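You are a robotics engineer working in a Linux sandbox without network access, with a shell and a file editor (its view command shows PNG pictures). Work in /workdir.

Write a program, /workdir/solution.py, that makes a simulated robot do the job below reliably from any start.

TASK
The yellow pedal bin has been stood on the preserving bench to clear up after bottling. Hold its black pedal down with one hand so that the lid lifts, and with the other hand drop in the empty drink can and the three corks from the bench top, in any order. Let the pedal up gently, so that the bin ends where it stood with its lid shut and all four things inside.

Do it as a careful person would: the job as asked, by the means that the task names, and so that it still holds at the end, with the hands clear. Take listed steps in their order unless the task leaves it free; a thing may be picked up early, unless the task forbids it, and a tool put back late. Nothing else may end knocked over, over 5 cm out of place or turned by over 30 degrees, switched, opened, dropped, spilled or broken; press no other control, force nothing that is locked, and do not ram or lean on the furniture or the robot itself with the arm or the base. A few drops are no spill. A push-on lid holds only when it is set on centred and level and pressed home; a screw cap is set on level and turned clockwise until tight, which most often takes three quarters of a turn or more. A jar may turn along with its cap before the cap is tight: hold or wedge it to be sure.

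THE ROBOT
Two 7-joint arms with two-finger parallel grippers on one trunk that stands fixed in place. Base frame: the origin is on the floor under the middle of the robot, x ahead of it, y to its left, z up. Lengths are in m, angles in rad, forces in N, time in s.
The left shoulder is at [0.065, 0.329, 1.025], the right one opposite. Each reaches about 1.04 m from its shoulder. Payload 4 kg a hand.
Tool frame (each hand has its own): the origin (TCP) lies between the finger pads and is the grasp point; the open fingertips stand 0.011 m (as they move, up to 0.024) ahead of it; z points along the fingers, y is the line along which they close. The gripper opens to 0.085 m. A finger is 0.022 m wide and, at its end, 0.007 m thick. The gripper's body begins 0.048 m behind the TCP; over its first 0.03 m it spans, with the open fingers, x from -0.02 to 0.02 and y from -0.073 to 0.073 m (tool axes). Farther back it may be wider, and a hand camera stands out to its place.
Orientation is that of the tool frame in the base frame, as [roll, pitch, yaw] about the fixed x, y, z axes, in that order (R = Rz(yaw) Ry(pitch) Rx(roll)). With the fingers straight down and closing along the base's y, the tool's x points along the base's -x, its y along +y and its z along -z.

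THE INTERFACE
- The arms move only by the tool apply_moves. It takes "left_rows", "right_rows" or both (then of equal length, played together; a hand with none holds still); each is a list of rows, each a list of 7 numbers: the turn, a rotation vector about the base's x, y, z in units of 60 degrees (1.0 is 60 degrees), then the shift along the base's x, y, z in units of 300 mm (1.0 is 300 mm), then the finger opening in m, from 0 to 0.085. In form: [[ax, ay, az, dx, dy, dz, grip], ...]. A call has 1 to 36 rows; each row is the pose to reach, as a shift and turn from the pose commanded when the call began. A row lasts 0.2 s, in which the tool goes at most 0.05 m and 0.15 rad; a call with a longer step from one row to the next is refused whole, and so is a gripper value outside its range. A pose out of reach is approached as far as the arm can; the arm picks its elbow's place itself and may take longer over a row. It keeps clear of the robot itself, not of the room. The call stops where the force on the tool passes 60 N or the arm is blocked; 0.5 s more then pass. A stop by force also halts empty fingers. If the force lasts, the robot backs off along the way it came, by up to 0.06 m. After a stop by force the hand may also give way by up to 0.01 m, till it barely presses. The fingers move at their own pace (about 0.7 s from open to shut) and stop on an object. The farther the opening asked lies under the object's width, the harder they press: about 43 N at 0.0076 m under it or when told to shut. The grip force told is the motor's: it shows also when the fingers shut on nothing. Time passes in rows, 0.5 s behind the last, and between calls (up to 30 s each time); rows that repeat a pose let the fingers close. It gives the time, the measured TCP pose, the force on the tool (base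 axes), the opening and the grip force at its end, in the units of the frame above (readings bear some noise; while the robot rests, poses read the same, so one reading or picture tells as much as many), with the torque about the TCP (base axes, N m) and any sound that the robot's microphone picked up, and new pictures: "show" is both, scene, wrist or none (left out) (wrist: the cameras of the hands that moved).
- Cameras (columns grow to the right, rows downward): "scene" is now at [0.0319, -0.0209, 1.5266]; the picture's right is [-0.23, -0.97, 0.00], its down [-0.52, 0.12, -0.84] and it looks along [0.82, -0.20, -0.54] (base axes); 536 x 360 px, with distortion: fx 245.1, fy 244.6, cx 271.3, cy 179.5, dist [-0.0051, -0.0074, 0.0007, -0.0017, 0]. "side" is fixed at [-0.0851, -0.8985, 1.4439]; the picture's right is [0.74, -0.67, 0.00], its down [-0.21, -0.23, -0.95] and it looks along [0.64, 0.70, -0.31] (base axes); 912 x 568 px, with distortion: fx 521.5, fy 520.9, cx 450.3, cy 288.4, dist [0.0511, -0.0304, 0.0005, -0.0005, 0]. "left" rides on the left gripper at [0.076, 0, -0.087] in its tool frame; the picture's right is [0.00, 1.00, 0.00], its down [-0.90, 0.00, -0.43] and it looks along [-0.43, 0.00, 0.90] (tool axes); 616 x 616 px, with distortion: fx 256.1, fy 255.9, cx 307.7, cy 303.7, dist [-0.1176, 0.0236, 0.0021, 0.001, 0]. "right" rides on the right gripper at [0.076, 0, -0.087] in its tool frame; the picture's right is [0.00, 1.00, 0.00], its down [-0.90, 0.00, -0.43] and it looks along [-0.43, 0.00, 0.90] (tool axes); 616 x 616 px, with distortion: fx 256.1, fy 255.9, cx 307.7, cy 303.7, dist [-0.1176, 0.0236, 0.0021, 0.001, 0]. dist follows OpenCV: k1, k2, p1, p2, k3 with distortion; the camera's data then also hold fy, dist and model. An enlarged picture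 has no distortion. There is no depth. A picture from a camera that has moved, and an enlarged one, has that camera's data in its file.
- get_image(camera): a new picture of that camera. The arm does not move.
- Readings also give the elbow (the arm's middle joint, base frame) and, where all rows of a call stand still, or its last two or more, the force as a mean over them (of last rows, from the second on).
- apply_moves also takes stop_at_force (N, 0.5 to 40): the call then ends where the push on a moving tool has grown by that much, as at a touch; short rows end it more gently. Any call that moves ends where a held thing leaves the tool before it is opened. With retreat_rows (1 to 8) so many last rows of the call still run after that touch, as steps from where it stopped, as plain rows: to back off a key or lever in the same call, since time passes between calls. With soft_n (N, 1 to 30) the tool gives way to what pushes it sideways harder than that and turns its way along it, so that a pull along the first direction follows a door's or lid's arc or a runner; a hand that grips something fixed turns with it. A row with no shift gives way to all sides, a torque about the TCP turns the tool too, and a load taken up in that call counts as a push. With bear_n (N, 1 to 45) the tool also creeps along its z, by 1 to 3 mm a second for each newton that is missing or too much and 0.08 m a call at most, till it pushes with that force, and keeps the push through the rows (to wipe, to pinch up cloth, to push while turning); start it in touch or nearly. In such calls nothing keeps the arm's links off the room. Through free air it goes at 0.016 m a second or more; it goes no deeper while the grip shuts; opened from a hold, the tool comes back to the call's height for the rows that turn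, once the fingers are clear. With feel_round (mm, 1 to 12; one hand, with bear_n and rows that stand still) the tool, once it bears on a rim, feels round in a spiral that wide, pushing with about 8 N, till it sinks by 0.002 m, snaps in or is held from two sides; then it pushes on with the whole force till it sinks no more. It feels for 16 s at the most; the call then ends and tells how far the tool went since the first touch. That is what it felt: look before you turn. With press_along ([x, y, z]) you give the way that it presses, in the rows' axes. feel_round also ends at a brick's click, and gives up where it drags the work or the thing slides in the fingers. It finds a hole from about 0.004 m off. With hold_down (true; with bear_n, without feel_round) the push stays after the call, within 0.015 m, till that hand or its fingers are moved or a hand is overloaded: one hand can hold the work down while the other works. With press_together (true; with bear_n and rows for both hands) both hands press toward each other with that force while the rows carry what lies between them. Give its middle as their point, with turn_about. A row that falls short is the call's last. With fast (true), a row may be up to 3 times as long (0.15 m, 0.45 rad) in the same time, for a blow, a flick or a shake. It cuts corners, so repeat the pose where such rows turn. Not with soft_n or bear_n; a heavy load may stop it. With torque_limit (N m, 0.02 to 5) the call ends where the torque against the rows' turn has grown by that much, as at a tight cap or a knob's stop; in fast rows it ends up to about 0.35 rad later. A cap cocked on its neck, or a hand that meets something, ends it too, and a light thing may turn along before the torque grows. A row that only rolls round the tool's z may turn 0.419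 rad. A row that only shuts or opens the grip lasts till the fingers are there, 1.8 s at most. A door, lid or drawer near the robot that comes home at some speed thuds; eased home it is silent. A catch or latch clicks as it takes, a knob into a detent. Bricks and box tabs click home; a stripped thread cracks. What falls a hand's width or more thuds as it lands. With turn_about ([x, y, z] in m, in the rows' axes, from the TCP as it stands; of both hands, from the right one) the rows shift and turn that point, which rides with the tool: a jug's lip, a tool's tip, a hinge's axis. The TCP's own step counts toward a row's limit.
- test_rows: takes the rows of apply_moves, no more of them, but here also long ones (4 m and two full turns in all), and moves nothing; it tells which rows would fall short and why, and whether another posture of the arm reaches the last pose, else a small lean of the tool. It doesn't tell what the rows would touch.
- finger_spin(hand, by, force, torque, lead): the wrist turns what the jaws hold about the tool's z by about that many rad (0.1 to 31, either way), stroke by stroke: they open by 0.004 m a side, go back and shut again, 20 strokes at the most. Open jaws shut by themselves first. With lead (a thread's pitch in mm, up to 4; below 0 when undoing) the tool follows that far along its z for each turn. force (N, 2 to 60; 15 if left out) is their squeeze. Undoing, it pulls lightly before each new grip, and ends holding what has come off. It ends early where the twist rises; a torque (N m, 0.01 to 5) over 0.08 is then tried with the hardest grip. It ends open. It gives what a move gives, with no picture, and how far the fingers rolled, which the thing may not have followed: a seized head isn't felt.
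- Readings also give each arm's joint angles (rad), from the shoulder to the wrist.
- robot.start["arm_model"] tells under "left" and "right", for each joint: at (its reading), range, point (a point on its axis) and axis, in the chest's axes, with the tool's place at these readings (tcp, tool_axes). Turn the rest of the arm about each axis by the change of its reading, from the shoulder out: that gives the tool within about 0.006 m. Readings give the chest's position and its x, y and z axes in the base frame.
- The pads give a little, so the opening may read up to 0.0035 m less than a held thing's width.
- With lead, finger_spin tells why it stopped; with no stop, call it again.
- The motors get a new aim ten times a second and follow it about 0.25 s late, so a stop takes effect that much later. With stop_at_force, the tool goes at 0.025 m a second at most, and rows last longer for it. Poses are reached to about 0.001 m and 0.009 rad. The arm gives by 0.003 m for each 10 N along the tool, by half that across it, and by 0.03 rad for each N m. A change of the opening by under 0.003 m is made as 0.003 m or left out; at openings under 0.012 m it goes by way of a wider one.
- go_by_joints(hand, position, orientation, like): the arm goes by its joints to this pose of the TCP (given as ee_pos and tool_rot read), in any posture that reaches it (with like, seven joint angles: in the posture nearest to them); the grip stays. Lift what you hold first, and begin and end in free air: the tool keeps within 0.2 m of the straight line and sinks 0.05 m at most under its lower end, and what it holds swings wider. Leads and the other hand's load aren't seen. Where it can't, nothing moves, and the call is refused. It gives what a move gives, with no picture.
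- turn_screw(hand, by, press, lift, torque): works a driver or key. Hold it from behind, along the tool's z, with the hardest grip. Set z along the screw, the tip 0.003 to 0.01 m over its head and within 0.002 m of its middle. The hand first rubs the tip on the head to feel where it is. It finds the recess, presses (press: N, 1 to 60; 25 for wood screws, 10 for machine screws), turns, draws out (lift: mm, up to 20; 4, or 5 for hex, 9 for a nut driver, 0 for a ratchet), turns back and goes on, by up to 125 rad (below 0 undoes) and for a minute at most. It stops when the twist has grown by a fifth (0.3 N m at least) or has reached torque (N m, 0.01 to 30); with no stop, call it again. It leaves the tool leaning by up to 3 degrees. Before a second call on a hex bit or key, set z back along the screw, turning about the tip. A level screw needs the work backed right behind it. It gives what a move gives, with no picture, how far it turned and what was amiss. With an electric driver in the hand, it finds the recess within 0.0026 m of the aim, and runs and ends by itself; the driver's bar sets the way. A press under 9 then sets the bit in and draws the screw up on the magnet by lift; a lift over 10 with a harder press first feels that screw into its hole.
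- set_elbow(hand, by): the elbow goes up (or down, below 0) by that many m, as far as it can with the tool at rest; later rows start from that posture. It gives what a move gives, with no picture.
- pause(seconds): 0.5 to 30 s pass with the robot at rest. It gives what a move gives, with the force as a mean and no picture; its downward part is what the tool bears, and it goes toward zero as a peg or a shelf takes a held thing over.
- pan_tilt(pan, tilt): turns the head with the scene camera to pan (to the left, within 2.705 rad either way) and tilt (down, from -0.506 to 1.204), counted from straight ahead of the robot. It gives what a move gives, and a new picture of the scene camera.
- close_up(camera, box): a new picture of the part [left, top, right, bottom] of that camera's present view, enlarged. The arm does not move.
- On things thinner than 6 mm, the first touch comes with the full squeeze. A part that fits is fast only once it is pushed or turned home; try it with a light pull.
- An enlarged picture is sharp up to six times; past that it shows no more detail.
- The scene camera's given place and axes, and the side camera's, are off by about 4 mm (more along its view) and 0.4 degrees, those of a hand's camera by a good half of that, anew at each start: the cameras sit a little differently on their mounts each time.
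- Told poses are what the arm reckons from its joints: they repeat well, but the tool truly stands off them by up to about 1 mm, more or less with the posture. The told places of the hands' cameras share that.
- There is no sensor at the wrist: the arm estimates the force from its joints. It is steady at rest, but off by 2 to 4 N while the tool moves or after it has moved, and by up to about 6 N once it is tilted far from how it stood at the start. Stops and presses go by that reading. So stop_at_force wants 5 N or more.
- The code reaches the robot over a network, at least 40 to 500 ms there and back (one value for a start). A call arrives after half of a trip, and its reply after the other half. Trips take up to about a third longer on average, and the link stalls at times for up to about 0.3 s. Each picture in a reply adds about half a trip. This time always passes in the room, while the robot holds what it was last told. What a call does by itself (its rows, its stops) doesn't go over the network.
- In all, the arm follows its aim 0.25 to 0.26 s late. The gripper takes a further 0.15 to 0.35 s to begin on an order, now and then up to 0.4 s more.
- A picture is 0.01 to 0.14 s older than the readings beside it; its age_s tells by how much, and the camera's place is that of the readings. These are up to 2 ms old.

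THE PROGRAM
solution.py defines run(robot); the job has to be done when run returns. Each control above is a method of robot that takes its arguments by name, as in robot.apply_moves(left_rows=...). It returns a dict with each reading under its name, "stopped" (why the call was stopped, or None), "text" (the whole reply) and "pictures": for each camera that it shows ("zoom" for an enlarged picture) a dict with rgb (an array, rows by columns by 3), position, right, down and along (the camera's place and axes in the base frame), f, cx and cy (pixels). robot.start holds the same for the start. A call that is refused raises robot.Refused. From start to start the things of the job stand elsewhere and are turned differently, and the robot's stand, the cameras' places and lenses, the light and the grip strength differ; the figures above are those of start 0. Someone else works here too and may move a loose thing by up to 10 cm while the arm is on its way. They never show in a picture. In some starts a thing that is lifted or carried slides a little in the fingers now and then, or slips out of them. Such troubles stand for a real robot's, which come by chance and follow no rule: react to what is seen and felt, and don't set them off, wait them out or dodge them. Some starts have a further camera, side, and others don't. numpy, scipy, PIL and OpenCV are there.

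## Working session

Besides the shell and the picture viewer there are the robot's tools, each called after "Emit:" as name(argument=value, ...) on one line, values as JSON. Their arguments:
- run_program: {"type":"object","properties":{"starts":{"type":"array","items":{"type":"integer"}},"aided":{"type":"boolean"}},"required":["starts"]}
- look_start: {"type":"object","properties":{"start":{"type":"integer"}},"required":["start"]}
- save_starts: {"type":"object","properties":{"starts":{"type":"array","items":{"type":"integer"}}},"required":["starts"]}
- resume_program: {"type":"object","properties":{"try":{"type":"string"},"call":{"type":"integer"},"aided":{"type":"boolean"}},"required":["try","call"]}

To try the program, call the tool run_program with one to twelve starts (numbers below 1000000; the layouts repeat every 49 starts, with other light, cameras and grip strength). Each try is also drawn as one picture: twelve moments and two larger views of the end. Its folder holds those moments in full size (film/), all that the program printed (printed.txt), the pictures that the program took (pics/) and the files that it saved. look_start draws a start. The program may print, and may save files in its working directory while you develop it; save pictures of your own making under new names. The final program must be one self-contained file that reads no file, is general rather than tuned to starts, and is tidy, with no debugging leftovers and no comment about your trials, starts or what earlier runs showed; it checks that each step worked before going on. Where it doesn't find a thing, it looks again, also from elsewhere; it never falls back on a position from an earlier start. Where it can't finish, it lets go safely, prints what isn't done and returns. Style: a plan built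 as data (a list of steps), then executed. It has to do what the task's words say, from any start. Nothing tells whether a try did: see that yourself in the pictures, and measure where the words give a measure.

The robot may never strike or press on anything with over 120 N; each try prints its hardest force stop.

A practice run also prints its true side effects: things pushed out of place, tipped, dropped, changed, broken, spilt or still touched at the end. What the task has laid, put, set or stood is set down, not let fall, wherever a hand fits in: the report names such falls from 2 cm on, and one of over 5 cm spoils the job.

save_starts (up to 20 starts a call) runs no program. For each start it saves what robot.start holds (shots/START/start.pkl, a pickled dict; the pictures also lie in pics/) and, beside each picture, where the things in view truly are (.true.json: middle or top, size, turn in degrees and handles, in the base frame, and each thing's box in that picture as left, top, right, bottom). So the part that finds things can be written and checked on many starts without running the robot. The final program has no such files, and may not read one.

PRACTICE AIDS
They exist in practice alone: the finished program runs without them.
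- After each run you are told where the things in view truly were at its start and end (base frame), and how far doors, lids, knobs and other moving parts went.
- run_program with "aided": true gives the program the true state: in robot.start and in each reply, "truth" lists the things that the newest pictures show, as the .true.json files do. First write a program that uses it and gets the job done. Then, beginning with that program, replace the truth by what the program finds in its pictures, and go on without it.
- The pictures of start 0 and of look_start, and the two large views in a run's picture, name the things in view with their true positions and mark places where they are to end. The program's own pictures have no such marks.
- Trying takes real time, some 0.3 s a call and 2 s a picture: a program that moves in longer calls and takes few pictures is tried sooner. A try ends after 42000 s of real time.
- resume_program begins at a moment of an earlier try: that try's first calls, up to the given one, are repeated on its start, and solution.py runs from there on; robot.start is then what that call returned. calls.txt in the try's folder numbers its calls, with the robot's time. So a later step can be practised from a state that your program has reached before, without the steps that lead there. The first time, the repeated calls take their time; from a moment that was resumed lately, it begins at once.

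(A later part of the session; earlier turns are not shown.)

```bash
cd /workdir && cat src/p3*.py src/p4*.py
```

```text
# ---------------------------------------------------------------- pictures

def blur(image, sigma):
    return cv2.GaussianBlur(image, (0, 0), sigma)


def disc(radius):
    size = 2 * int(round(radius)) + 1
    return cv2.getStructuringElement(cv2.MORPH_ELLIPSE, (size, size))


def ramp(values, low, high):
    """0 at `low`, 1 at `high`."""
    return np.clip((values - low) / (high - low), 0, 1)


def patches(mask, thickness, least):
    """The pixels (u, v) of each connected patch that is thick and large enough, largest first."""
    mask = cv2.morphologyEx(np.uint8(mask), cv2.MORPH_OPEN, disc(thickness / 2))
    _, labels, stats, _ = cv2.connectedComponentsWithStats(mask)
    order = 1 + np.argsort(-stats[1:, cv2.CC_STAT_AREA])
    return [np.argwhere(labels == i)[:, ::-1] for i in order[:12] if stats[i, cv2.CC_STAT_AREA] >= least]


def lens_of(picture):
    return np.array([[picture["f"], 0, picture["cx"]],
                     [0, picture.get("fy", picture["f"]), picture["cy"]], [0, 0, 1.0]])


def axes_of(picture):
    return Rotation.from_matrix([picture["right"], picture["down"], picture["along"]]).as_matrix()


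def undistorted(picture):
    rgb = np.ascontiguousarray(picture["rgb"], np.uint8)
    return cv2.undistort(rgb, lens_of(picture), np.array(picture["dist"], float)) if "dist" in picture else rgb


def mosaic(picture, zooms, times=3):
    """A picture, enlarged, with sharper pictures of its parts pasted in."""
    rgb = cv2.resize(undistorted(picture), None, fx=times, fy=times, interpolation=cv2.INTER_CUBIC)
    whole = {key: picture[key] for key in ("position", "right", "down", "along")}
    whole.update(rgb=rgb, f=times * picture["f"], fy=times * picture.get("fy", picture["f"]),
                 cx=times * (picture["cx"] + 0.5) - 0.5, cy=times * (picture["cy"] + 0.5) - 0.5)
    for zoom in zooms:
        warp = lens_of(whole) @ axes_of(whole) @ axes_of(zoom).T @ np.linalg.inv(lens_of(zoom))
        tile = np.dstack([zoom["rgb"], np.full(zoom["rgb"].shape[:2], 255)]).astype(np.uint8)
        tile = cv2.warpPerspective(tile, warp, rgb.shape[1::-1])
        inside = tile[..., 3] == 255
        rgb[inside] = np.clip(tile[inside, :3] * (rgb[inside].mean() / tile[inside, :3].mean()), 1, 255)
    return whole


class View:
    """An undistorted picture with its camera.

    `light`, `red` and `yellow` are log G, log R/G and log G/B, less those of the bench's wood,
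    which takes out exposure and colour cast. `seen` is false where the robot is in the way.
    """

    def __init__(self, picture, robot_balls, on_hand=False):
        self.rgb, self.lens = undistorted(picture), lens_of(picture)
        self.origin, self.axes = np.array(picture["position"], float), axes_of(picture)
        self.on_hand = on_hand
        self.height, self.width = self.rgb.shape[:2]
        self.coarse = np.dstack(np.meshgrid(np.arange(0, self.width, 4), np.arange(0, self.height, 4)))
        rays = self.rays(self.coarse)
        self.seen = self.enlarged(self.unblocked(rays, robot_balls)) & self.rgb.any(-1)
        r, g, b = np.moveaxis(np.log(self.rgb.astype(np.float32) + 4), -1, 0)
        tones = np.dstack([blur(g, 0.6), blur(r - g, 1.2), blur(g - b, 1.2)])
        wood = self.wood_tone(tones[::4, ::4][self.seen[::4, ::4] & (rays[..., 2] < -0.25)])
        self.light, self.red, self.yellow = np.moveaxis(tones - wood, -1, 0)

    @staticmethod
    def wood_tone(tones):
        wood = np.array([4.8, 0.28, 0.49], np.float32)
        for spread in ((0.9, 0.16, 0.2), (0.6, 0.08, 0.12), (0.5, 0.05, 0.08)):
            like = tones[(np.abs(tones - wood) < spread).all(1)]
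            if len(like) > 50:
                wood = np.median(like, 0)
        return wood

    def unblocked(self, rays, balls):
        blocked = np.zeros(rays.shape[:2], bool)
        for *centre, radius in balls:
            offset = centre - self.origin
            reach = np.linalg.norm(offset)
            if reach > radius + 0.02:
                blocked |= rays @ offset > reach * np.cos(np.arcsin(radius / reach) + 0.02)
        return ~blocked

    def enlarged(self, coarse_mask):
        return np.kron(coarse_mask, np.ones((4, 4), bool))[:self.height, :self.width]

    def rays(self, uv):
        flat = (uv - self.lens[:2, 2]) / np.diag(self.lens)[:2]
        return unit(np.concatenate([flat, np.ones_like(flat[..., :1])], -1) @ self.axes)

    def project(self, points):
        local = (points - self.origin) @ self.axes.T
        return local[..., :2] / np.maximum(local[..., 2:], 0.02) * np.diag(self.lens)[:2] + self.lens[:2, 2]

    def on_plane(self, uv, z):
        rays = self.rays(uv)
        return self.origin + rays * (z - self.origin[2]) / np.minimum(rays[..., 2:], -1e-3)

    def scale(self, point):
        """Pixels per metre at a point, as the mean of both directions."""
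        offset = point - self.origin
        depth = max(offset @ self.axes[2], 0.05)
        return self.lens[0, 0] * np.sqrt(np.linalg.norm(offset) / depth) / depth

    def sample(self, image, points):
        """Values of an image at a two-dimensional array of points; 0 outside the picture."""
        uv = self.project(points).astype(np.float32)
        return cv2.remap(image.astype(np.float32), uv, None, cv2.INTER_LINEAR)

    def hull(self, points):
        return cv2.convexHull(self.project(points).astype(np.float32))[:, 0]

    def covered(self, solids, margin=0.0, above=0.0):
        """The pixels that solids cover, or their parts above a height."""
        mask = np.zeros((self.height, self.width), np.uint8)
        for solid in solids:
            corners = np.maximum(solid.corners(), [-9, -9, above])
            corners = corners[(corners - self.origin) @ self.axes[2] > 0.02]
            if len(corners) > 2:
                outline = np.int32(np.round(self.hull(corners)))
                cv2.fillConvexPoly(mask, outline, 1)
                cv2.polylines(mask, [outline], True, 1, int(2 * margin * self.scale(solid.centre)) + 1)
        return mask > 0

    def over(self, bench, inset):
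        """The pixels that look at the bench's top."""
        return self.enlarged(bench.inset(self.on_plane(self.coarse, BENCH_Z)) > inset)

    def near(self, points):
        """Whether small things at these places are near enough to be told."""
        return apart(points, self.origin) < (0.33 if self.on_hand else 1.4)

    def bin_yellow(self):
        return ramp(self.yellow, 0.1, 0.34) * (self.red > -0.16) * (self.red < 0.12)

    def black(self):
        return ramp(self.light, -0.3, -0.7) * ramp(self.yellow, 0.02, -0.12) * (self.yellow > -0.75)

    def clay(self):
        return ramp(self.red, 0.05, 0.15) * (self.yellow > -0.3)

    def blue(self):
        return (self.yellow < -0.75) & (self.red < -0.35)

    def teal(self):
        return (self.red < -0.4) & (self.yellow < -0.1) & (self.yellow > -0.6) & (self.light > -0.8)

    def green(self):
        return (self.red < -0.22) & (self.yellow > -0.05)

    def unlike_wood(self):
        return ramp(np.hypot(self.red / 0.11, self.yellow / 0.17), 0.6, 1.4)

    def strange(self):
        return np.hypot(self.red, self.yellow) > 0.25

    def glassy(self):
        """The faint green that glass gives to the wood behind it."""
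        tint, wood = 0.6 * self.yellow - self.red, np.float32(self.seen & (self.unlike_wood() < 0.5))
        usual = blur((tint * wood)[::4, ::4], 12) / (blur(wood[::4, ::4], 12) + 1e-3)
        tint = blur(tint, 1.5) - cv2.resize(usual, (self.width, self.height))
        return ramp(tint, 0.012, 0.045) * (np.abs(self.yellow) < 0.15) * (self.red > -0.2)

    def speckled(self):
        """Cork: the colour of wood, but with edges in all directions instead of a grain."""
        du, dv = (cv2.Sobel(self.light, cv2.CV_32F, *order) / 8 for order in ((1, 0), (0, 1)))
        uu, uv, vv = (blur(product, 2.5) for product in (du * du, du * dv, dv * dv))
        weaker = np.sqrt(np.maximum((uu + vv) / 2 - np.hypot((uu - vv) / 2, uv), 0))
        red, yellow = blur(self.red, 3), blur(self.yellow, 3)
        by_black = cv2.dilate(cv2.erode(np.uint8(self.light < -0.9), disc(3)), disc(9))
        return ramp(weaker, 0.015, 0.045) * (np.abs(red) < 0.15) * (np.abs(yellow + 0.07) < 0.25) * (1 - by_black)


class Evidence:
    """Per-pixel votes for (+1) and against (-1) something, to be summed within outlines."""

    def __init__(self, view, belief, valid=True):
        self.view = view
        votes = (2 * belief.astype(np.float32) - 1) * (view.seen & valid)
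        self.sums = np.pad(np.cumsum(votes, 1, np.float32), ((1, 1), (1, 0)))

    def within(self, points):
        """The votes within the outline of a convex body."""
        corners = self.view.hull(points).astype(float)
        edges = np.roll(corners, -1, 0) - corners
        pieces = np.clip(np.abs(edges[:, 1]), 1, 400).astype(int)
        edge = np.repeat(np.arange(len(edges)), pieces)
        share = (np.arange(len(edge)) - (np.cumsum(pieces) - pieces)[edge] + 0.5) / pieces[edge]
        u, v = (corners[edge] + share[:, None] * edges[edge]).T
        sums = map_coordinates(self.sums, [v + 1, u + 0.5], order=1, mode="nearest")
        return float(sums @ (edges[edge, 1] / pieces[edge]))

    def share(self, points):
        """The same as a share of the outline's area."""
        return self.within(points) / max(cv2.contourArea(self.view.hull(points)), 1.0)


# ---------------------------------------------------------------- finding things

def best_fit(score, guess, steps):
    """The parameters near a guess with the highest score."""
    guess, steps = np.asarray(guess, float), np.asarray(steps, float)
    simplex = np.vstack([np.zeros(len(guess)), np.eye(len(guess))])
    found = minimize(lambda x: -score(guess + x * steps), simplex[0], method="Nelder-Mead",
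                     options={"initial_simplex": simplex, "xatol": 0.02, "fatol": 1e3})
    return guess + found.x * steps


def standing(xy, outline):
    return rings(at_height(xy, BENCH_Z), outline)


def fit_round(evidence, outline, starts):
    """The best place for an upright body of revolution, and the greatest share of votes for it."""
    if not len(starts):
        return None, 0.0
    weights = [(3.0 if e.view.on_hand else 1.0) / e.view.scale(at_height(starts[0], 1.0)) ** 2 for e in evidence]

    def score(xy):
        return 1e6 * np.dot(weights, [e.within(standing(xy, outline)) for e in evidence])

    xy = max((best_fit(score, start, (0.02, 0.02)) for start in starts), key=score)
    return xy, max(e.share(standing(xy, outline)) for e in evidence)


def spot_round(view, belief, outline):
    """Rough places of upright bodies of one colour."""
    middle = BENCH_Z + (outline[0][0] + outline[-1][0]) / 2
    places = [view.on_plane(uv.mean(0), middle)[:2] for uv in patches((belief > 0.5) & view.seen, 4, 100)[:4]]
    return [xy for xy in places if np.linalg.norm(xy) < 1.6]


def find_bin(views, guess=None):
    """The shut bin's place and the way its pedal points, or None."""
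    starts = [guess.xy] if guess else spot_round(views[0], views[0].bin_yellow(), BIN_YELLOW)
    xy, share = fit_round([Evidence(view, view.bin_yellow()) for view in views], BIN_YELLOW, starts)
    if share < 0.1:
        return None
    yaws = np.arange(-180.0, 180.0, 2.0)
    scores = np.zeros(len(yaws))
    for view in views:
        belief = 0.35 + 0.65 * view.black()
        near = Evidence(view, belief)
        far = Evidence(view, belief, ~view.covered([post(xy, BIN_RADIUS - 0.003, BIN_TOP_Z - 0.02)]))
        for (i, yaw), name in itertools.product(enumerate(yaws), BIN_PARTS):
            part = Bin(xy, yaw).part(name)
            facing = unit(part.centre[:2] - xy) @ (view.origin[:2] - xy) > BIN_RADIUS
            scores[i] += (near if facing else far).within(part.corners()) / view.scale(part.centre) ** 2
    top = np.maximum(scores - scores.max() + 0.1 * np.ptp(scores), 0)
    top *= np.abs(wrap(yaws - yaws[scores.argmax()])) < 20
    return Bin(xy, float(heading_of(top @ level(yaws))))


def mouth_shows(view, bin_):
    """Whether the bin's dark inside shows where the shut lid would be, or None if hidden."""
    mouth = Cylinder(at_height(bin_.xy, BIN_RIM_Z), 0.8 * BIN_MOUTH, 0.001)
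    pixels = view.covered([mouth]) & view.seen
    return bool(view.bin_yellow()[pixels].mean() < 0.6) if pixels.sum() > 50 else None


def find_bench(view, bin_):
    """The bench's direction and edges, from the wood around the bin; or None."""
    offsets = np.arange(-1.0, 1.0, 0.005)
    wood = (view.unlike_wood() < 0.5) & view.seen

    def plan(image, heading):
        bench = Bench(heading, 0, 0, 0)
        depth, along = bench.local(at_height(bin_.xy, 0))
        depths, alongs = depth + offsets[60:300], along + offsets
        return view.sample(image, bench.point(depths[:, None], alongs[None, :])), depths, alongs

    def straightness(heading):
        return (np.diff(plan(wood, heading)[0].sum(1), axis=0).clip(None, 0) ** 2).sum()

    heading = max(heading_of(bin_.xy) + np.arange(-45.0, 45.0, 1.5), key=straightness)
    heading = float(max(heading + np.arange(-1.5, 1.6, 0.25), key=straightness))
    share, depths, alongs = plan(wood, heading)
    rows = share.sum(1)
    middle = int(np.argmin(np.abs(offsets[60:300])))
    back = middle + int(np.argmax(rows[middle:-4] - rows[middle + 4:])) + 2
    columns = share[back - 80:back - 10].mean(0) > 0.25
    if rows[back - 10] < 60 or not columns.any():
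        return None
    light = plan(view.light, heading)[0]
    shown = (plan(view.seen, heading)[0] > 0.99) & columns
    rises = ((light[2:] - light[:-2] > 0.15) & shown[2:] & shown[:-2]).sum(1)[:back - 85]
    front = np.nonzero(rises >= 0.5 * rises.max())[0][-1] + 1
    return Bench(heading, depths[front], depths[back], alongs[np.argmax(columns)])


def find_fixtures(view, bench):
    """Solids for the clay crock on its stand and for the blue can crusher."""
    solids = []
    starts = [xy for xy in spot_round(view, view.clay(), CROCK_POT) if bench.inset(at_height(xy, 0)) > 0]
    xy, share = fit_round([Evidence(view, view.clay(), view.bin_yellow() < 0.5)], CROCK_POT, starts)
    if share > 0.2:
        solids += crock_solids(xy, bench.heading)
    for uv in patches(view.blue() & view.seen, 2, 60)[:1]:
        points = view.on_plane(uv, BENCH_Z + 0.01)
        depth, along = bench.local(points[bench.inset(points) > 0.08])
        if len(depth) > 60:
            front = bench.point(np.percentile(depth, 1), np.percentile(along, (2, 98)).mean())
            solids += crusher_solids(front, bench.heading)
    return solids


def likely_places(view, belief, bench, solids, size, least):
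    """Free places on the bench where the belief is strongest over a body of this size, best first."""
    (radius, length), step = size, 0.004
    cells = bench.point(np.arange(bench.front, bench.wall, step)[:, None], bench.end + np.arange(0, BENCH_LENGTH, step))
    strength = blur(np.mean([view.sample(belief, cells + share * length * UP) for share in (0.2, 0.5, 0.8)], 0),
                    0.5 * radius / step)
    peaks = (strength > least) & (strength >= cv2.dilate(strength, disc(1.5 * radius / step)))
    peaks &= view.near(cells)
    places = cells[peaks][np.argsort(-strength[peaks])]
    probes = np.c_[places + 0.02 * UP, np.full(len(places), 0.5 * radius)]
    return places[gap_to(solids, probes[:, None]) > 0][:8, :2]


def fit_thing(evidence, kind, xy):
    """The thing near a place, standing or lying, and the share of votes for it."""
    radius = SIZES[kind][0]

    def votes(x):
        return evidence.within(Thing(kind, x[:2], *x[2:]).outline())

    upright = best_fit(votes, xy, (radius / 2, radius / 2))
    lying = best_fit(votes, max(([*xy, heading] for heading in range(0, 180, 20)), key=votes),
                     (radius / 2, radius / 2, 15))
    best = lying if votes(lying) > 1.15 * max(votes(upright), 0) else upright
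    thing = Thing(kind, best[:2], *best[2:])
    return thing, evidence.share(thing.outline())


def find_can(view, room):
    """The can as a list of one or none. It is known by its teal label, or from above where it is expected."""
    teal, others = view.teal() & view.seen, room.others()
    valid = teal | view.over(room.bench, 0.015) & ~view.covered(others, 0.004)
    belief = view.unlike_wood() * ~view.green()
    places = [view.on_plane(uv.mean(0), BENCH_Z + 0.07) for uv in patches(teal, 2, 25)[:5]]
    places = [place[:2] for place in places
              if room.bench.inset(place) > -0.02 and min(solid.distance(place) for solid in others) > 0]
    if view.on_hand:
        places += list(likely_places(view, belief * (valid & view.seen), room.bench, others, SIZES["can"], 0.5)[:2])
    evidence, label = Evidence(view, belief, valid), Evidence(view, 0.5 + 0.5 * teal)
    fits = sorted((fit_thing(evidence, "can", xy) for xy in places), key=lambda fit: -fit[1])
    known = [thing.xy for thing in room.things if thing.kind == "can" and view.on_hand]
    return [can for can, share in fits if view.near(can.xy) and (
        share > 0.2 and label.share(can.outline()) > 0.05
        or share > 0.6 and any(apart(can.xy, xy) < 0.15 for xy in known))][:1]


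def find_corks(view, room, cans):
    others, belief = room.others() + [can.solid() for can in cans], view.speckled()
    valid = view.seen & ~view.covered(others, 0.004, above=BENCH_Z + 0.045)
    corks = []
    for xy in likely_places(view, belief * valid, room.bench, others, SIZES["cork"], 0.25):
        cork, share = fit_thing(Evidence(view, belief, valid), "cork", xy)
        if share > 0.5:
            corks.append(cork)
            valid &= ~view.covered([cork.solid()], 0.002)
    return corks[:WANTED["cork"]]


def find_things(view, room):
    cans = find_can(view, room)
    return cans + find_corks(view, room, cans)


def standing_in(view, uv):
    """An upright cylinder that accounts for a patch of the picture."""
    offsets = (view.on_plane(uv, BENCH_Z) - view.origin)[:, :2]
    middle = heading_of(offsets.mean(0))
    low, high = np.percentile(wrap(heading_of(offsets) - middle), (0.5, 99.5))
    near, far = np.percentile(np.linalg.norm(offsets, axis=1), (0.5, 99.5))
    sine = np.sin(np.radians(high - low) / 2)
    radius = near * sine
    height = (view.origin[2] - BENCH_Z) * (1 - (near + radius) / far)
    return post(view.origin + (near + 0.5 * radius) * level(middle + (low + high) / 2), radius,
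                BENCH_Z + np.clip(height, 1.6 * radius, 0.2))


def find_clutter(view, room):
    """Solids for the other coloured things that stand on the bench."""
    known = room.fixtures + room.bin.solids() + [thing.solid() for thing in room.things]
    free = view.seen & view.over(room.bench, 0.03) & ~view.covered(known, 0.012)
    return [standing_in(view, uv) for mask in (view.green(), view.strange() & ~view.green())
            for uv in patches(mask & free, view.width / 100, view.width ** 2 / 2000)]


def find_cruet(view, room):
    """A solid for the glass cruet, as a list of one or none."""
    things = [thing.solid() for thing in room.things]
    glassy = view.glassy()
    valid = view.over(room.bench, 0.0) & ~view.covered(room.fixtures + room.bin.solids() + things) & ~view.strange()
    solids = room.fixtures + room.clutter + room.bin.solids() + things
    places = likely_places(view, glassy * (valid & view.seen), room.bench, solids, CRUET, 0.4)
    xy, share = fit_round([Evidence(view, glassy, valid)], CRUET_GLASS, places[:2])
    return [post(xy, CRUET[0], BENCH_Z + CRUET[1])] if share > 0.2 else []
```

```bash
cd /workdir && cat src/p5*.py src/p6*.py src/p7*.py
```

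```text
# ---------------------------------------------------------------- choosing poses

NO_LOAD = np.zeros((0, 4))
TIP = (0.0, 0.0, 0.02)  # the middle of the shut fingertips
LOOK_BACK = 0.1         # a thing is looked at from this far behind its grasp
TIGHT = -0.01           # how far the generous hand model may overlap where nothing else fits
SQUEEZE = {"can": 0.004, "cork": 0.006}
STROKE_YIELD = 0.9     # the share of a stroke that the bin follows
WALL_TOUCH, WALL_CLEAR, WALL_SQUEEZE = 0.132, 0.168, 0.108  # the fingertips' distance from the bin's axis


@dataclass
class Choice:
    """A chosen pose, or several, with its cost."""
    poses: np.ndarray
    cost: float


@dataclass
class Space:
    """What one arm has to keep clear of."""
    arm: Arm
    solids: list
    other_arm: np.ndarray

    def clearance(self, poses, opening, load=NO_LOAD, touching=(), low=False):
        """The least gap at each pose (below 0 if out of reach), and the reach to spare.

        The fingers may meet the solids in `touching`. With `low`, they may come close to the bench.
        """
        links, spare = self.arm.limb(poses)
        gaps, reached = np.full(spare.shape, -1.0), spare > 0
        if reached.any():
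            links, places, axes = links[reached], poses[reached][:, :3], frames(poses[reached])
            hand = placed(hand_balls(opening), places, axes)
            front = placed(np.concatenate([finger_balls(opening), load]), places, axes)
            whole = np.concatenate([hand, front], 1)
            gaps[reached] = np.min([
                gap_to(self.solids, whole), gap_to(touching, hand), gap_to([*self.solids, *touching], links) - 0.015,
                gap_to([Balls(self.other_arm), TRUNK], np.concatenate([whole, links], 1)) - 0.025,
                ((whole[..., 2] - whole[..., 3]).min(1) - BENCH_Z) * (6.0 if low else 1.0)], 0)
        return gaps, spare

    def costs(self, options, opening, least=0.004, **details):
        """The cost of tight gaps and short reach for options [n, k, 6]; infinite where one does not fit."""
        costs = np.full(len(options), np.inf)
        fits = (self.arm.limb(options)[1] > 0).all(1)
        gaps, spare = (values.min(1) for values in self.clearance(options[fits], opening, **details))
        tight = 2 * ramp(gaps, 0.03, 0.0) ** 2 + ramp(spare, 0.04, 0.0) ** 2 + 500 * np.maximum(0.004 - gaps, 0)
        costs[fits] = np.where(gaps > least, tight, np.inf)
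        return costs

    def route(self, start, goal, opening, load=NO_LOAD, bench=None):
        """Poses that lead from start to goal by clear straight legs. A load stays over the bench."""
        ends = np.array([start, goal])
        end_gaps, end_spare = self.clearance(ends, opening, load)

        def fits(poses):
            away = np.stack([travel(poses, end) for end in ends], -1)
            good = self.clearance(poses, opening, load)[0] >= np.minimum(margin, (end_gaps - 0.003 + 0.1 * away).min(-1))
            good |= (away[..., 0] < 0.04) & (end_spare[0] <= 0)
            if len(load):
                good &= bench.inset(poses[..., :3]) >= min(0.05, bench.inset(ends[:, :3]).min() - 0.015)
            return good

        def clear(firsts, lasts):
            firsts, lasts = np.broadcast_arrays(firsts, lasts)
            good = fits(between(firsts, lasts, 8)).all(-1)
            if good.any():
                count = int(travel(firsts[good], lasts[good]).max() / 0.015) + 2
                good[good] = fits(between(firsts[good], lasts[good], count)).all(-1)
            return good

        random, count = np.random.default_rng(0), 600
        for margin in (0.035, 0.022, 0.012, 0.005):
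            if clear(ends[:1], ends[1:])[0]:
                return [goal]
            nodes = start + random.uniform(-0.2, 1.2, (count, 2)).clip(0, 1).repeat(3, 1) * (goal - start)
            nodes += random.normal(size=(count, 6)) * random.uniform(0, 1, (count, 1)) * [.15, .15, .15, 25, 20, 5]
            nodes = nodes[fits(nodes)]
            nodes = nodes[np.argsort(travel(start, nodes) + travel(nodes, goal))]
            firsts, lasts = [start], [goal]
            for batch in np.array_split(nodes, len(nodes) // 30 + 1):
                reached, reaching = clear(start, batch), clear(batch, goal)
                if (reached & reaching).any():
                    return [batch[np.argmax(reached & reaching)], goal]
                firsts, lasts = firsts + list(batch[reached]), lasts + list(batch[reaching])
            pairs = np.array([(firsts[i], lasts[j]) for i, j in random.integers(0, (len(firsts), len(lasts)), (300, 2))])
            pairs = pairs[clear(pairs[:, 0], pairs[:, 1])]
            if len(pairs):
                lengths = travel(start, pairs[:, 0]) + travel(pairs[:, 0], pairs[:, 1]) + travel(pairs[:, 1], goal)
                return [*pairs[lengths.argmin()], goal]
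        raise Trouble("there is no clear way for the arm")


def travel(a, b):
    """How far the hand goes between poses, turning included."""
    return np.hypot(np.linalg.norm(a[..., :3] - b[..., :3], axis=-1),
                    0.003 * np.linalg.norm(a[..., 3:] - b[..., 3:], axis=-1))


def cheapest(options, costs):
    best = np.argmin(costs) if len(costs) else None
    return Choice(options[best], costs[best]) if best is not None and np.isfinite(costs[best]) else None


def opening_for(thing):
    return FULL_OPEN if thing.kind == "can" else 0.048 if thing.lying is None else 0.064


def grasp_options(space, thing):
    """Poses [n, 5, 6] that come in on a thing and lift it, and their costs."""
    bearing, (radius, length) = space.arm.bearing(thing.xy), SIZES[thing.kind]

    def weigh(angles, aside, least):
        pitch = np.radians(angles[:, 1])
        height = radius if thing.lying is not None else length - min(0.028, 0.4 * length)
        height = np.maximum(height, 0.0035 + 0.0125 * np.sin(pitch) + 0.011 * np.abs(np.cos(pitch)))
        grasps = aimed(at_height(thing.xy, BENCH_Z) + height[:, None] * UP, angles, (0, aside, 0.012))
        options = np.stack([backed(grasps, back) for back in (LOOK_BACK, 0.06, 0.03, 0)] + [lifted(grasps)], 1)
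        awkward = ((angles[:, 1] - 70) / 40) ** 2 + ((angles[:, 0] - bearing) / 100) ** 2
        return options, space.costs(options, opening_for(thing), least, low=True) + awkward

    headings = bearing + np.arange(-100.0, 101.0, 10.0)
    if thing.lying is not None:
        headings = thing.lying + np.arange(-360.0, 361.0, 180.0 if thing.kind == "can" else 90.0)
        headings = (headings[np.abs(headings - bearing) < 110, None] + [-8, 0, 8]).ravel()
    angles = grid(headings, np.arange(30.0, 91.0, 7.5), [0])
    options, costs = weigh(angles, 0.0, 2.5 * TIGHT)
    if costs.min() < 3.5 or np.isinf(costs).all():
        return options, np.where(costs < 5.0, costs, np.inf)
    # In a tight place, the angles are refined and the fingers go in off centre.
    angles = (angles[np.argsort(costs)[:6], None] + grid((-6, -3, 0, 3, 6), (-3.75, 0), [0])).reshape(-1, 3)
    options, costs = zip(*(weigh(angles, aside, TIGHT) for aside in (-0.005, 0.0, 0.005)))
    return np.concatenate(options), np.concatenate(costs)


def lifted(grasps):
    return backed(shifted(grasps, 0.03 * UP), 0.02)


def load_of(thing, grasp):
    """Spheres in the tool frame for a thing in the fingers."""
    balls = thing.balls()
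    return np.c_[(balls[:, :3] - grasp[:3]) @ frames(grasp), balls[:, 3] + 0.003]


def choose_look(space, spot, opening):
    """A pose from which the hand camera sees the bench around a spot."""
    bearing = space.arm.bearing(spot)
    angles = grid(bearing + np.arange(-45.0, 46.0, 15.0), (20, 35, 50, 65, 80), [0])
    options = np.concatenate([aimed(spot, angles, (0, 0, ahead)) for ahead in (0.2, 0.26)])[:, None]
    return cheapest(options, space.costs(options, opening) + ((options[:, 0, 4] - 70) / 40) ** 2
                    + ((options[:, 0, 3] - bearing) / 80) ** 2)


def choose_drop(space, bin_, load, opening):
    """Poses before and at the place from which a load falls into the open bin."""
    bearing = space.arm.bearing(bin_.xy)
    shifts = grid((0, 0.02, 0.04), (0, 0.025, 0.05), (0.04, 0.065, 0.09, 0.12))
    points = at_height(bin_.xy, BIN_RIM_Z) + shifts @ [level(bin_.yaw), -level(bearing), UP]
    angles = grid(bearing + np.arange(-48.0, 49.0, 12.0), np.arange(-12.0, 73.0, 12.0), [0])
    drops = aimed(points[:, None], angles, load[:, :3].mean(0)).reshape(-1, 6)
    balls = placed(load, drops[:, :3], frames(drops))
    to_rim = BIN_MOUTH - (apart(balls, bin_.xy) + balls[..., 3]).max(1)
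    drops, to_rim = drops[to_rim > 0.015], to_rim[to_rim > 0.015]
    options = np.stack([shifted(drops, -0.07 * level(drops[:, 3])), drops], 1)
    return cheapest(options, space.costs(options, opening, load=load) + ramp(to_rim, 0.06, 0.0) ** 2
                    + 4 * (drops[:, 2] - BIN_RIM_Z) + ((drops[:, 3] - bearing) / 80) ** 2)


def choose_press(space, bin_, side):
    """Poses for the shut fingertips: off the pedal, over it, on it and at the end of its travel."""
    bearing = space.arm.bearing(bin_.xy)
    inward = bearing + wrap(bin_.yaw + 180 - bearing)
    angles = grid(inward + np.arange(-80.0, 81.0, 10.0), np.arange(20.0, 71.0, 10.0), (-90, -45, 0, 45, 90))
    aside = np.repeat((-0.02, 0.0, 0.02), len(angles))
    spots = bin_.pedal_spot() + 0.008 * UP + aside[:, None] * level(bin_.yaw + 90)
    on = aimed(spots, np.tile(angles, (3, 1)), TIP)
    over = shifted(on, 0.015 * UP)
    options = np.stack([backed(over, 0.08), over, on, shifted(on, -PEDAL_TRAVEL * UP)], 1)
    outward = -OUTWARD[side] * (on[:, 3] - bearing)
    return cheapest(options, space.costs(options, 0.0, low=True) + 15 * np.abs(aside) + (on[:, 5] / 120) ** 2
                    + ((on[:, 4] - 48) / 40) ** 2 + ((outward - 30) / 60) ** 2)


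def wall_poses(xy, grip, distance, turn=0.0):
    """A hand's poses by the bin's wall. Its grip is [place round the bin, z, heading, pitch, roll]."""
    points = at_height(xy, 0.0) + distance * level(grip[..., 0] + turn) + grip[..., 1:2] * UP
    return aimed(points, grip[..., 2:], TIP)


def choose_stroke(spaces, bin_, turn):
    """Each hand's grip for turning the bin between two fingertips, and how far one stroke turns; or None."""
    axis, step = heading_of(bin_.xy), 5.0
    offsets, best = np.arange(-60.0, 61.0, step), (np.inf, None)
    for z in (0.96, 1.0, 1.04, 1.08, 1.12):
        grips, costs = {}, {}
        for side in SIDES:
            angles = grid(axis - OUTWARD[side] * np.arange(-10.0, 81.0, 7.5), (14, 26, 38), [0])
            places = grid(axis + 90 * OUTWARD[side] + offsets, [z])
            grip = grips[side] = np.array([[[*place, *angle] for place in places] for angle in angles])
            options = np.stack([wall_poses(bin_.xy, grip, r) for r in (WALL_TOUCH, WALL_CLEAR)], 2)
            wall = [post(bin_.xy, BIN_RADIUS - 0.01, BIN_TOP_Z)]
            cost = spaces[side].costs(options.reshape(-1, 2, 6), 0.0, touching=wall).reshape(grip.shape[:2])
            costs[side] = cost + ((grip[..., 3] - 20) / 40) ** 2 + 8 * (z - BENCH_Z)
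        for steps in range(2, int(np.clip(np.ceil(abs(turn) / step), 2, 9)) + 1):
            windows = {side: sliding_window_view(costs[side], steps + 1, 1).max(2) for side in SIDES}
            left, right = np.meshgrid(*(np.arange(windows[side].shape[1]) for side in SIDES), indexing="ij")
            skew = step * (left - right)  # how far the two places are from opposite, toward the robot
            total = windows["left"].min(0)[left] + windows["right"].min(0)[right] + (skew / 20) ** 2 - 0.5 * steps
            total[(skew < 0) | (skew > 30)] = np.inf
            if total.min() < best[0]:
                firsts = dict(zip(SIDES, np.unravel_index(total.argmin(), total.shape)))
                chosen = {side: grips[side][windows[side][:, i].argmin(), i + steps * (turn < 0)]
                          for side, i in firsts.items()}
                best = total.min(), (chosen, np.sign(turn) * min(step * steps, abs(turn)))
    return best[1]


# ---------------------------------------------------------------- planning

MOVE_COST, SETBACK_COST, LEFT_OUT_COST = 2.0, 3.0, 20.0
CAN_LOAD = np.array([[0, 0, z, 0.041] for z in (0.004, 0.042, 0.079)])


@dataclass
class Approach:
    """One way to do the job: how far the bin is turned, which hand presses, and what the other can drop in."""
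    turn: float
    pedal_hand: str
    cost: float = 0.0
    moves: list = field(default_factory=list)  # what is moved over first: hand, thing, new place
    things: list = field(default_factory=list)


class Planner:
    """Weighs the ways to get the things that lie about into the bin."""

    def __init__(self, room, arms, parks, setbacks):
        self.room, self.arms = room, arms
        self.setbacks = {thing: sum(apart(thing.xy, xy) < 0.03 for xy in setbacks) for thing in room.things}
        self.parked = {side: arms[side].balls_in(parks[side], FULL_OPEN) for side in SIDES}

    def space(self, side, solids, other_arm=None):
        return Space(self.arms[side], solids, self.parked[OTHER[side]] if other_arm is None else other_arm)

    def best(self, turned):
        """The cheapest approach for a bin that has been turned by so much already."""
        best = Approach(0.0, "", LEFT_OUT_COST * len(self.room.things) + 10.0)
        if not self.room.things:
            return best
        turns = [turn for turn in np.arange(-180.0, 181.0, 15.0) if abs(turn + turned) <= 200]
        approaches = [Approach(turn, side, abs(turn) / 40 + (2.5 if turn and not turned else 0.0))
                      for turn in sorted(turns, key=abs) for side in SIDES]
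        can_turn = choose_stroke({side: self.space(side, self.room.surroundings(self.room.things)
                                                   + self.room.bin.swept()) for side in SIDES}, self.room.bin, 30.0)
        for approach in approaches:
            if approach.cost < best.cost and (can_turn or not approach.turn):
                self.weigh(approach, best.cost)
                best = min(best, approach, key=lambda a: a.cost)
        return best

    def weigh(self, approach, limit):
        """Works out an approach's moves and its cost, as long as that stays under the limit."""
        room, pedal_hand, drop_hand = self.room, approach.pedal_hand, OTHER[approach.pedal_hand]
        turned = replace(room.bin, yaw=room.bin.yaw + approach.turn)
        opened, fixed = replace(turned, is_open=True), room.surroundings(room.things)
        sweep = [Bin(room.bin.xy, yaw).part("pedal")
                 for yaw in np.linspace(room.bin.yaw, turned.yaw, int(abs(approach.turn) / 10) + 1)]
        gaps = gap_to(fixed, np.array([np.c_[pedal.corners(), np.zeros(8)] for pedal in sweep]))
        press = choose_press(self.space(pedal_hand, fixed + turned.solids(pedal=False)), turned, pedal_hand)
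        if not press or gaps.min() < min(0.012, gaps[0] - 0.003):
            approach.cost = np.inf
            return
        pressing = self.arms[pedal_hand].balls_in(press.poses[-1], 0.0)
        drop = choose_drop(self.space(drop_hand, fixed + opened.solids(), pressing), opened, CAN_LOAD, FULL_OPEN)
        approach.cost += press.cost + drop.cost if drop else np.inf
        taken = sweep + [Balls(self.arms[pedal_hand].balls_in(pose, 0.0)) for pose in press.poses]
        standing_now = list(room.things)

        def grasp_cost(thing, others):
            if gap_to(taken, thing.balls()) < 0.015:
                return np.inf
            solids = fixed + opened.solids() + [other.solid() for other in others]
            return grasp_options(self.space(drop_hand, solids, pressing), thing)[1].min()

        costs = {}
        for thing in room.things:
            if approach.cost + sum(min(cost, MOVE_COST) for cost in costs.values()) >= limit:
                approach.cost = np.inf
                return
            costs[thing] = grasp_cost(thing, set(room.things) - {thing}) + SETBACK_COST * self.setbacks[thing] ** 2
        for thing in sorted(room.things, key=lambda t: np.linalg.norm(t.xy)):
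            cost, others = costs[thing], [other for other in standing_now if other is not thing]
            if cost > MOVE_COST + 0.5 and approach.cost + MOVE_COST < limit:
                move_cost, hand, moved = self.best_move(thing, others, grasp_cost)
                move_cost += SETBACK_COST * max(self.setbacks[thing] - 1, 0) ** 2
                if move_cost < min(cost, LEFT_OUT_COST):
                    cost, standing_now = move_cost, others + [moved]
                    approach.moves.append((hand, thing, moved.xy))
            approach.cost += min(cost, LEFT_OUT_COST)
            approach.things += [thing] * bool(cost < LEFT_OUT_COST)

    def best_move(self, thing, others, grasp_cost):
        """The cost, the hand and the moved thing for the best place to move a thing over to."""
        room, bench = self.room, self.room.bench
        solids = room.solids(room.things) + [other.solid() for other in others]
        middle = bench.local(at_height(room.bin.xy, 0))[1]
        places = bench.point(*grid(bench.front + np.arange(0.07, 0.24, 0.04), middle + np.arange(-0.6, 0.6, 0.04)).T)
        probes = np.c_[places + 0.03 * UP, np.full(len(places), SIZES[thing.kind][0])][:, None]
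        gaps = gap_to(solids + room.bin.swept(), probes)
        free = (gaps > 0.05) & (bench.inset(places) > 0.06)
        places, cheap = places[free, :2], 1.5 * apart(places[free], thing.xy) + ramp(gaps[free], 0.09, 0.03)
        picks = {side: grasp_options(self.space(side, solids), thing) for side in SIDES}
        best = (np.inf, None, None)
        for i in np.argsort(cheap):
            if MOVE_COST + cheap[i] >= best[0]:
                break
            moved = replace(thing, xy=places[i])
            cost = MOVE_COST + cheap[i] + grasp_cost(moved, others)
            for side in SIDES if cost < best[0] else ():
                pick, pick_costs = picks[side]
                both = pick_costs + set_down_costs(self.space(side, solids), moved, pick)
                best = min(best, (cost + 0.5 * both.min(), side, moved), key=lambda move: move[0])
        return best


def set_down_costs(space, moved, picks):
    """For each way to pick a thing up, the cost of setting it down with the same pitch."""
    options, costs = grasp_options(space, moved)
    return np.where(np.abs(picks[:, None, 0, 4] - options[None, :, 0, 4]) < 4, costs, np.inf).min(1)


# ---------------------------------------------------------------- the robot

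FREE, LADEN, NEAR = 0.035, 0.025, 0.012  # metres per row
HEAD_TILT = 0.66
BENCH_TILES = [[u, v, u + 180, v + 120] for v in (65, 178) for u in (0, 178, 356)]


class Body:
    """Moves the robot in terms of poses, and keeps its latest readings."""

    def __init__(self, robot):
        self.robot, self.state = robot, dict(robot.start)
        self.arms = {side: Arm(robot.start, side) for side in SIDES}
        self.angles = {}
        self.opening = {side: FULL_OPEN for side in SIDES}

    def call(self, control, **arguments):
        try:
            reply = getattr(self.robot, control)(**arguments)
        except self.robot.Refused as refusal:
            raise Trouble(f"{control} was refused: {refusal}") from refusal
        self.state.update(reply)
        return reply

    def read(self, side, name):
        return np.array(self.state[f"{side}_{name}"], float)

    def place(self, side):
        return self.read(side, "ee_pos")

    def pose(self, side):
        return np.r_[self.place(side), self.angles[side]]

    def balls(self, side):
        return self.arms[side].balls_at(self.read(side, "joint angles"), float(self.read(side, "finger_gap")))

    def holds(self, side):
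        return self.read(side, "grip_force") > 3.0 and self.read(side, "finger_gap") > 0.012

    def play(self, shifts, turns=None, **options):
        """Plays rows of shifts and turns from the pose commanded last. Tells whether they were cut short."""
        rows = {}
        for side, shift in shifts.items():
            turn = turns[side] if turns else np.zeros_like(shift)
            grip = np.full(len(shift), self.opening[side])
            rows[f"{side}_rows"] = np.c_[turn / (np.pi / 3), shift / 0.3, grip].tolist()
        return bool(self.call("apply_moves", **rows, **options)["stopped"])

    def nudge(self, shifts, step, **options):
        """Shifts one hand or both from where they are commanded to be, also when they press on something."""
        count = int(max(np.linalg.norm(shift) for shift in shifts.values()) / step) + 1
        shares = np.linspace(0, 1, count + 1)[1:, None]
        return self.play({side: shares * shift for side, shift in shifts.items()}, **options)

    def grip(self, side, opening):
        self.opening[side] = opening
        self.play({side: np.zeros((2, 3))})

    def follow(self, side, way, step, **options):
        """Moves a hand along poses, from where it is. Tells whether it got to the last one."""
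        way = np.array([self.pose(side), *way])
        rows = np.concatenate([between(a, b, 2 + int(max(np.linalg.norm(b[:3] - a[:3]) / step,
                                                         np.linalg.norm(b[3:] - a[3:]) / (4.0 + 40 * step))))[1:]
                               for a, b in zip(way, way[1:])])
        for chunk in np.array_split(rows, -(-len(rows) // 28)):
            now = Rotation.from_euler("xyz", self.read(side, "tool_rot"))
            turns = (Rotation.from_matrix(frames(chunk)) * now.inv()).as_rotvec()
            passed = np.concatenate([[self.pose(side)], chunk])
            stopped = self.play({side: chunk[:, :3] - self.place(side)}, {side: turns}, **options)
            now = Rotation.from_euler("xyz", self.read(side, "tool_rot"))
            misses = (np.linalg.norm(passed[:, :3] - self.place(side), axis=1)
                      + 0.1 * (Rotation.from_matrix(frames(passed)) * now.inv()).magnitude())
            arrived = misses[-1] < 0.015 and not stopped
            self.angles[side] = passed[-1 if arrived else misses.argmin(), 3:]
            if not arrived:
                return False
        return True

    def take_posture(self, side, pose):
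        """Goes to a pose by the joints, into the posture in which the arm is worked."""
        self.call("go_by_joints", hand=side, position=pose[:3].tolist(),
                  orientation=Rotation.from_matrix(frames(pose)).as_euler("xyz").tolist(),
                  like=self.arms[side].posture(pose).tolist())
        self.angles[side] = pose[3:]

    def all_balls(self):
        return np.concatenate([self.balls(side) for side in SIDES])

    def hand_view(self, side):
        picture = self.call("get_image", camera=side)["pictures"][side]
        balls = self.all_balls()
        beside_camera = np.linalg.norm(balls[:, :3] - picture["position"], axis=1) < balls[:, 3] + 0.03
        return View(picture, balls[~beside_camera], on_hand=True)

    def head_view(self, pan, boxes=(), around=None):
        """A view of the head camera, made sharp in some boxes or around a solid."""
        picture = self.call("pan_tilt", pan=float(np.radians(pan)), tilt=HEAD_TILT)["pictures"]["scene"]
        if around is not None:
            uv = View(picture, NO_LOAD).project(around.corners())
            boxes = [np.clip([uv.min(0) - 4, uv.max(0) + 4], 0, picture["rgb"].shape[1::-1]).astype(int).ravel().tolist()]
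        zooms = [self.call("close_up", camera="scene", box=box)["pictures"]["zoom"] for box in boxes]
        return View(mosaic(picture, zooms) if zooms else picture, self.all_balls())
```

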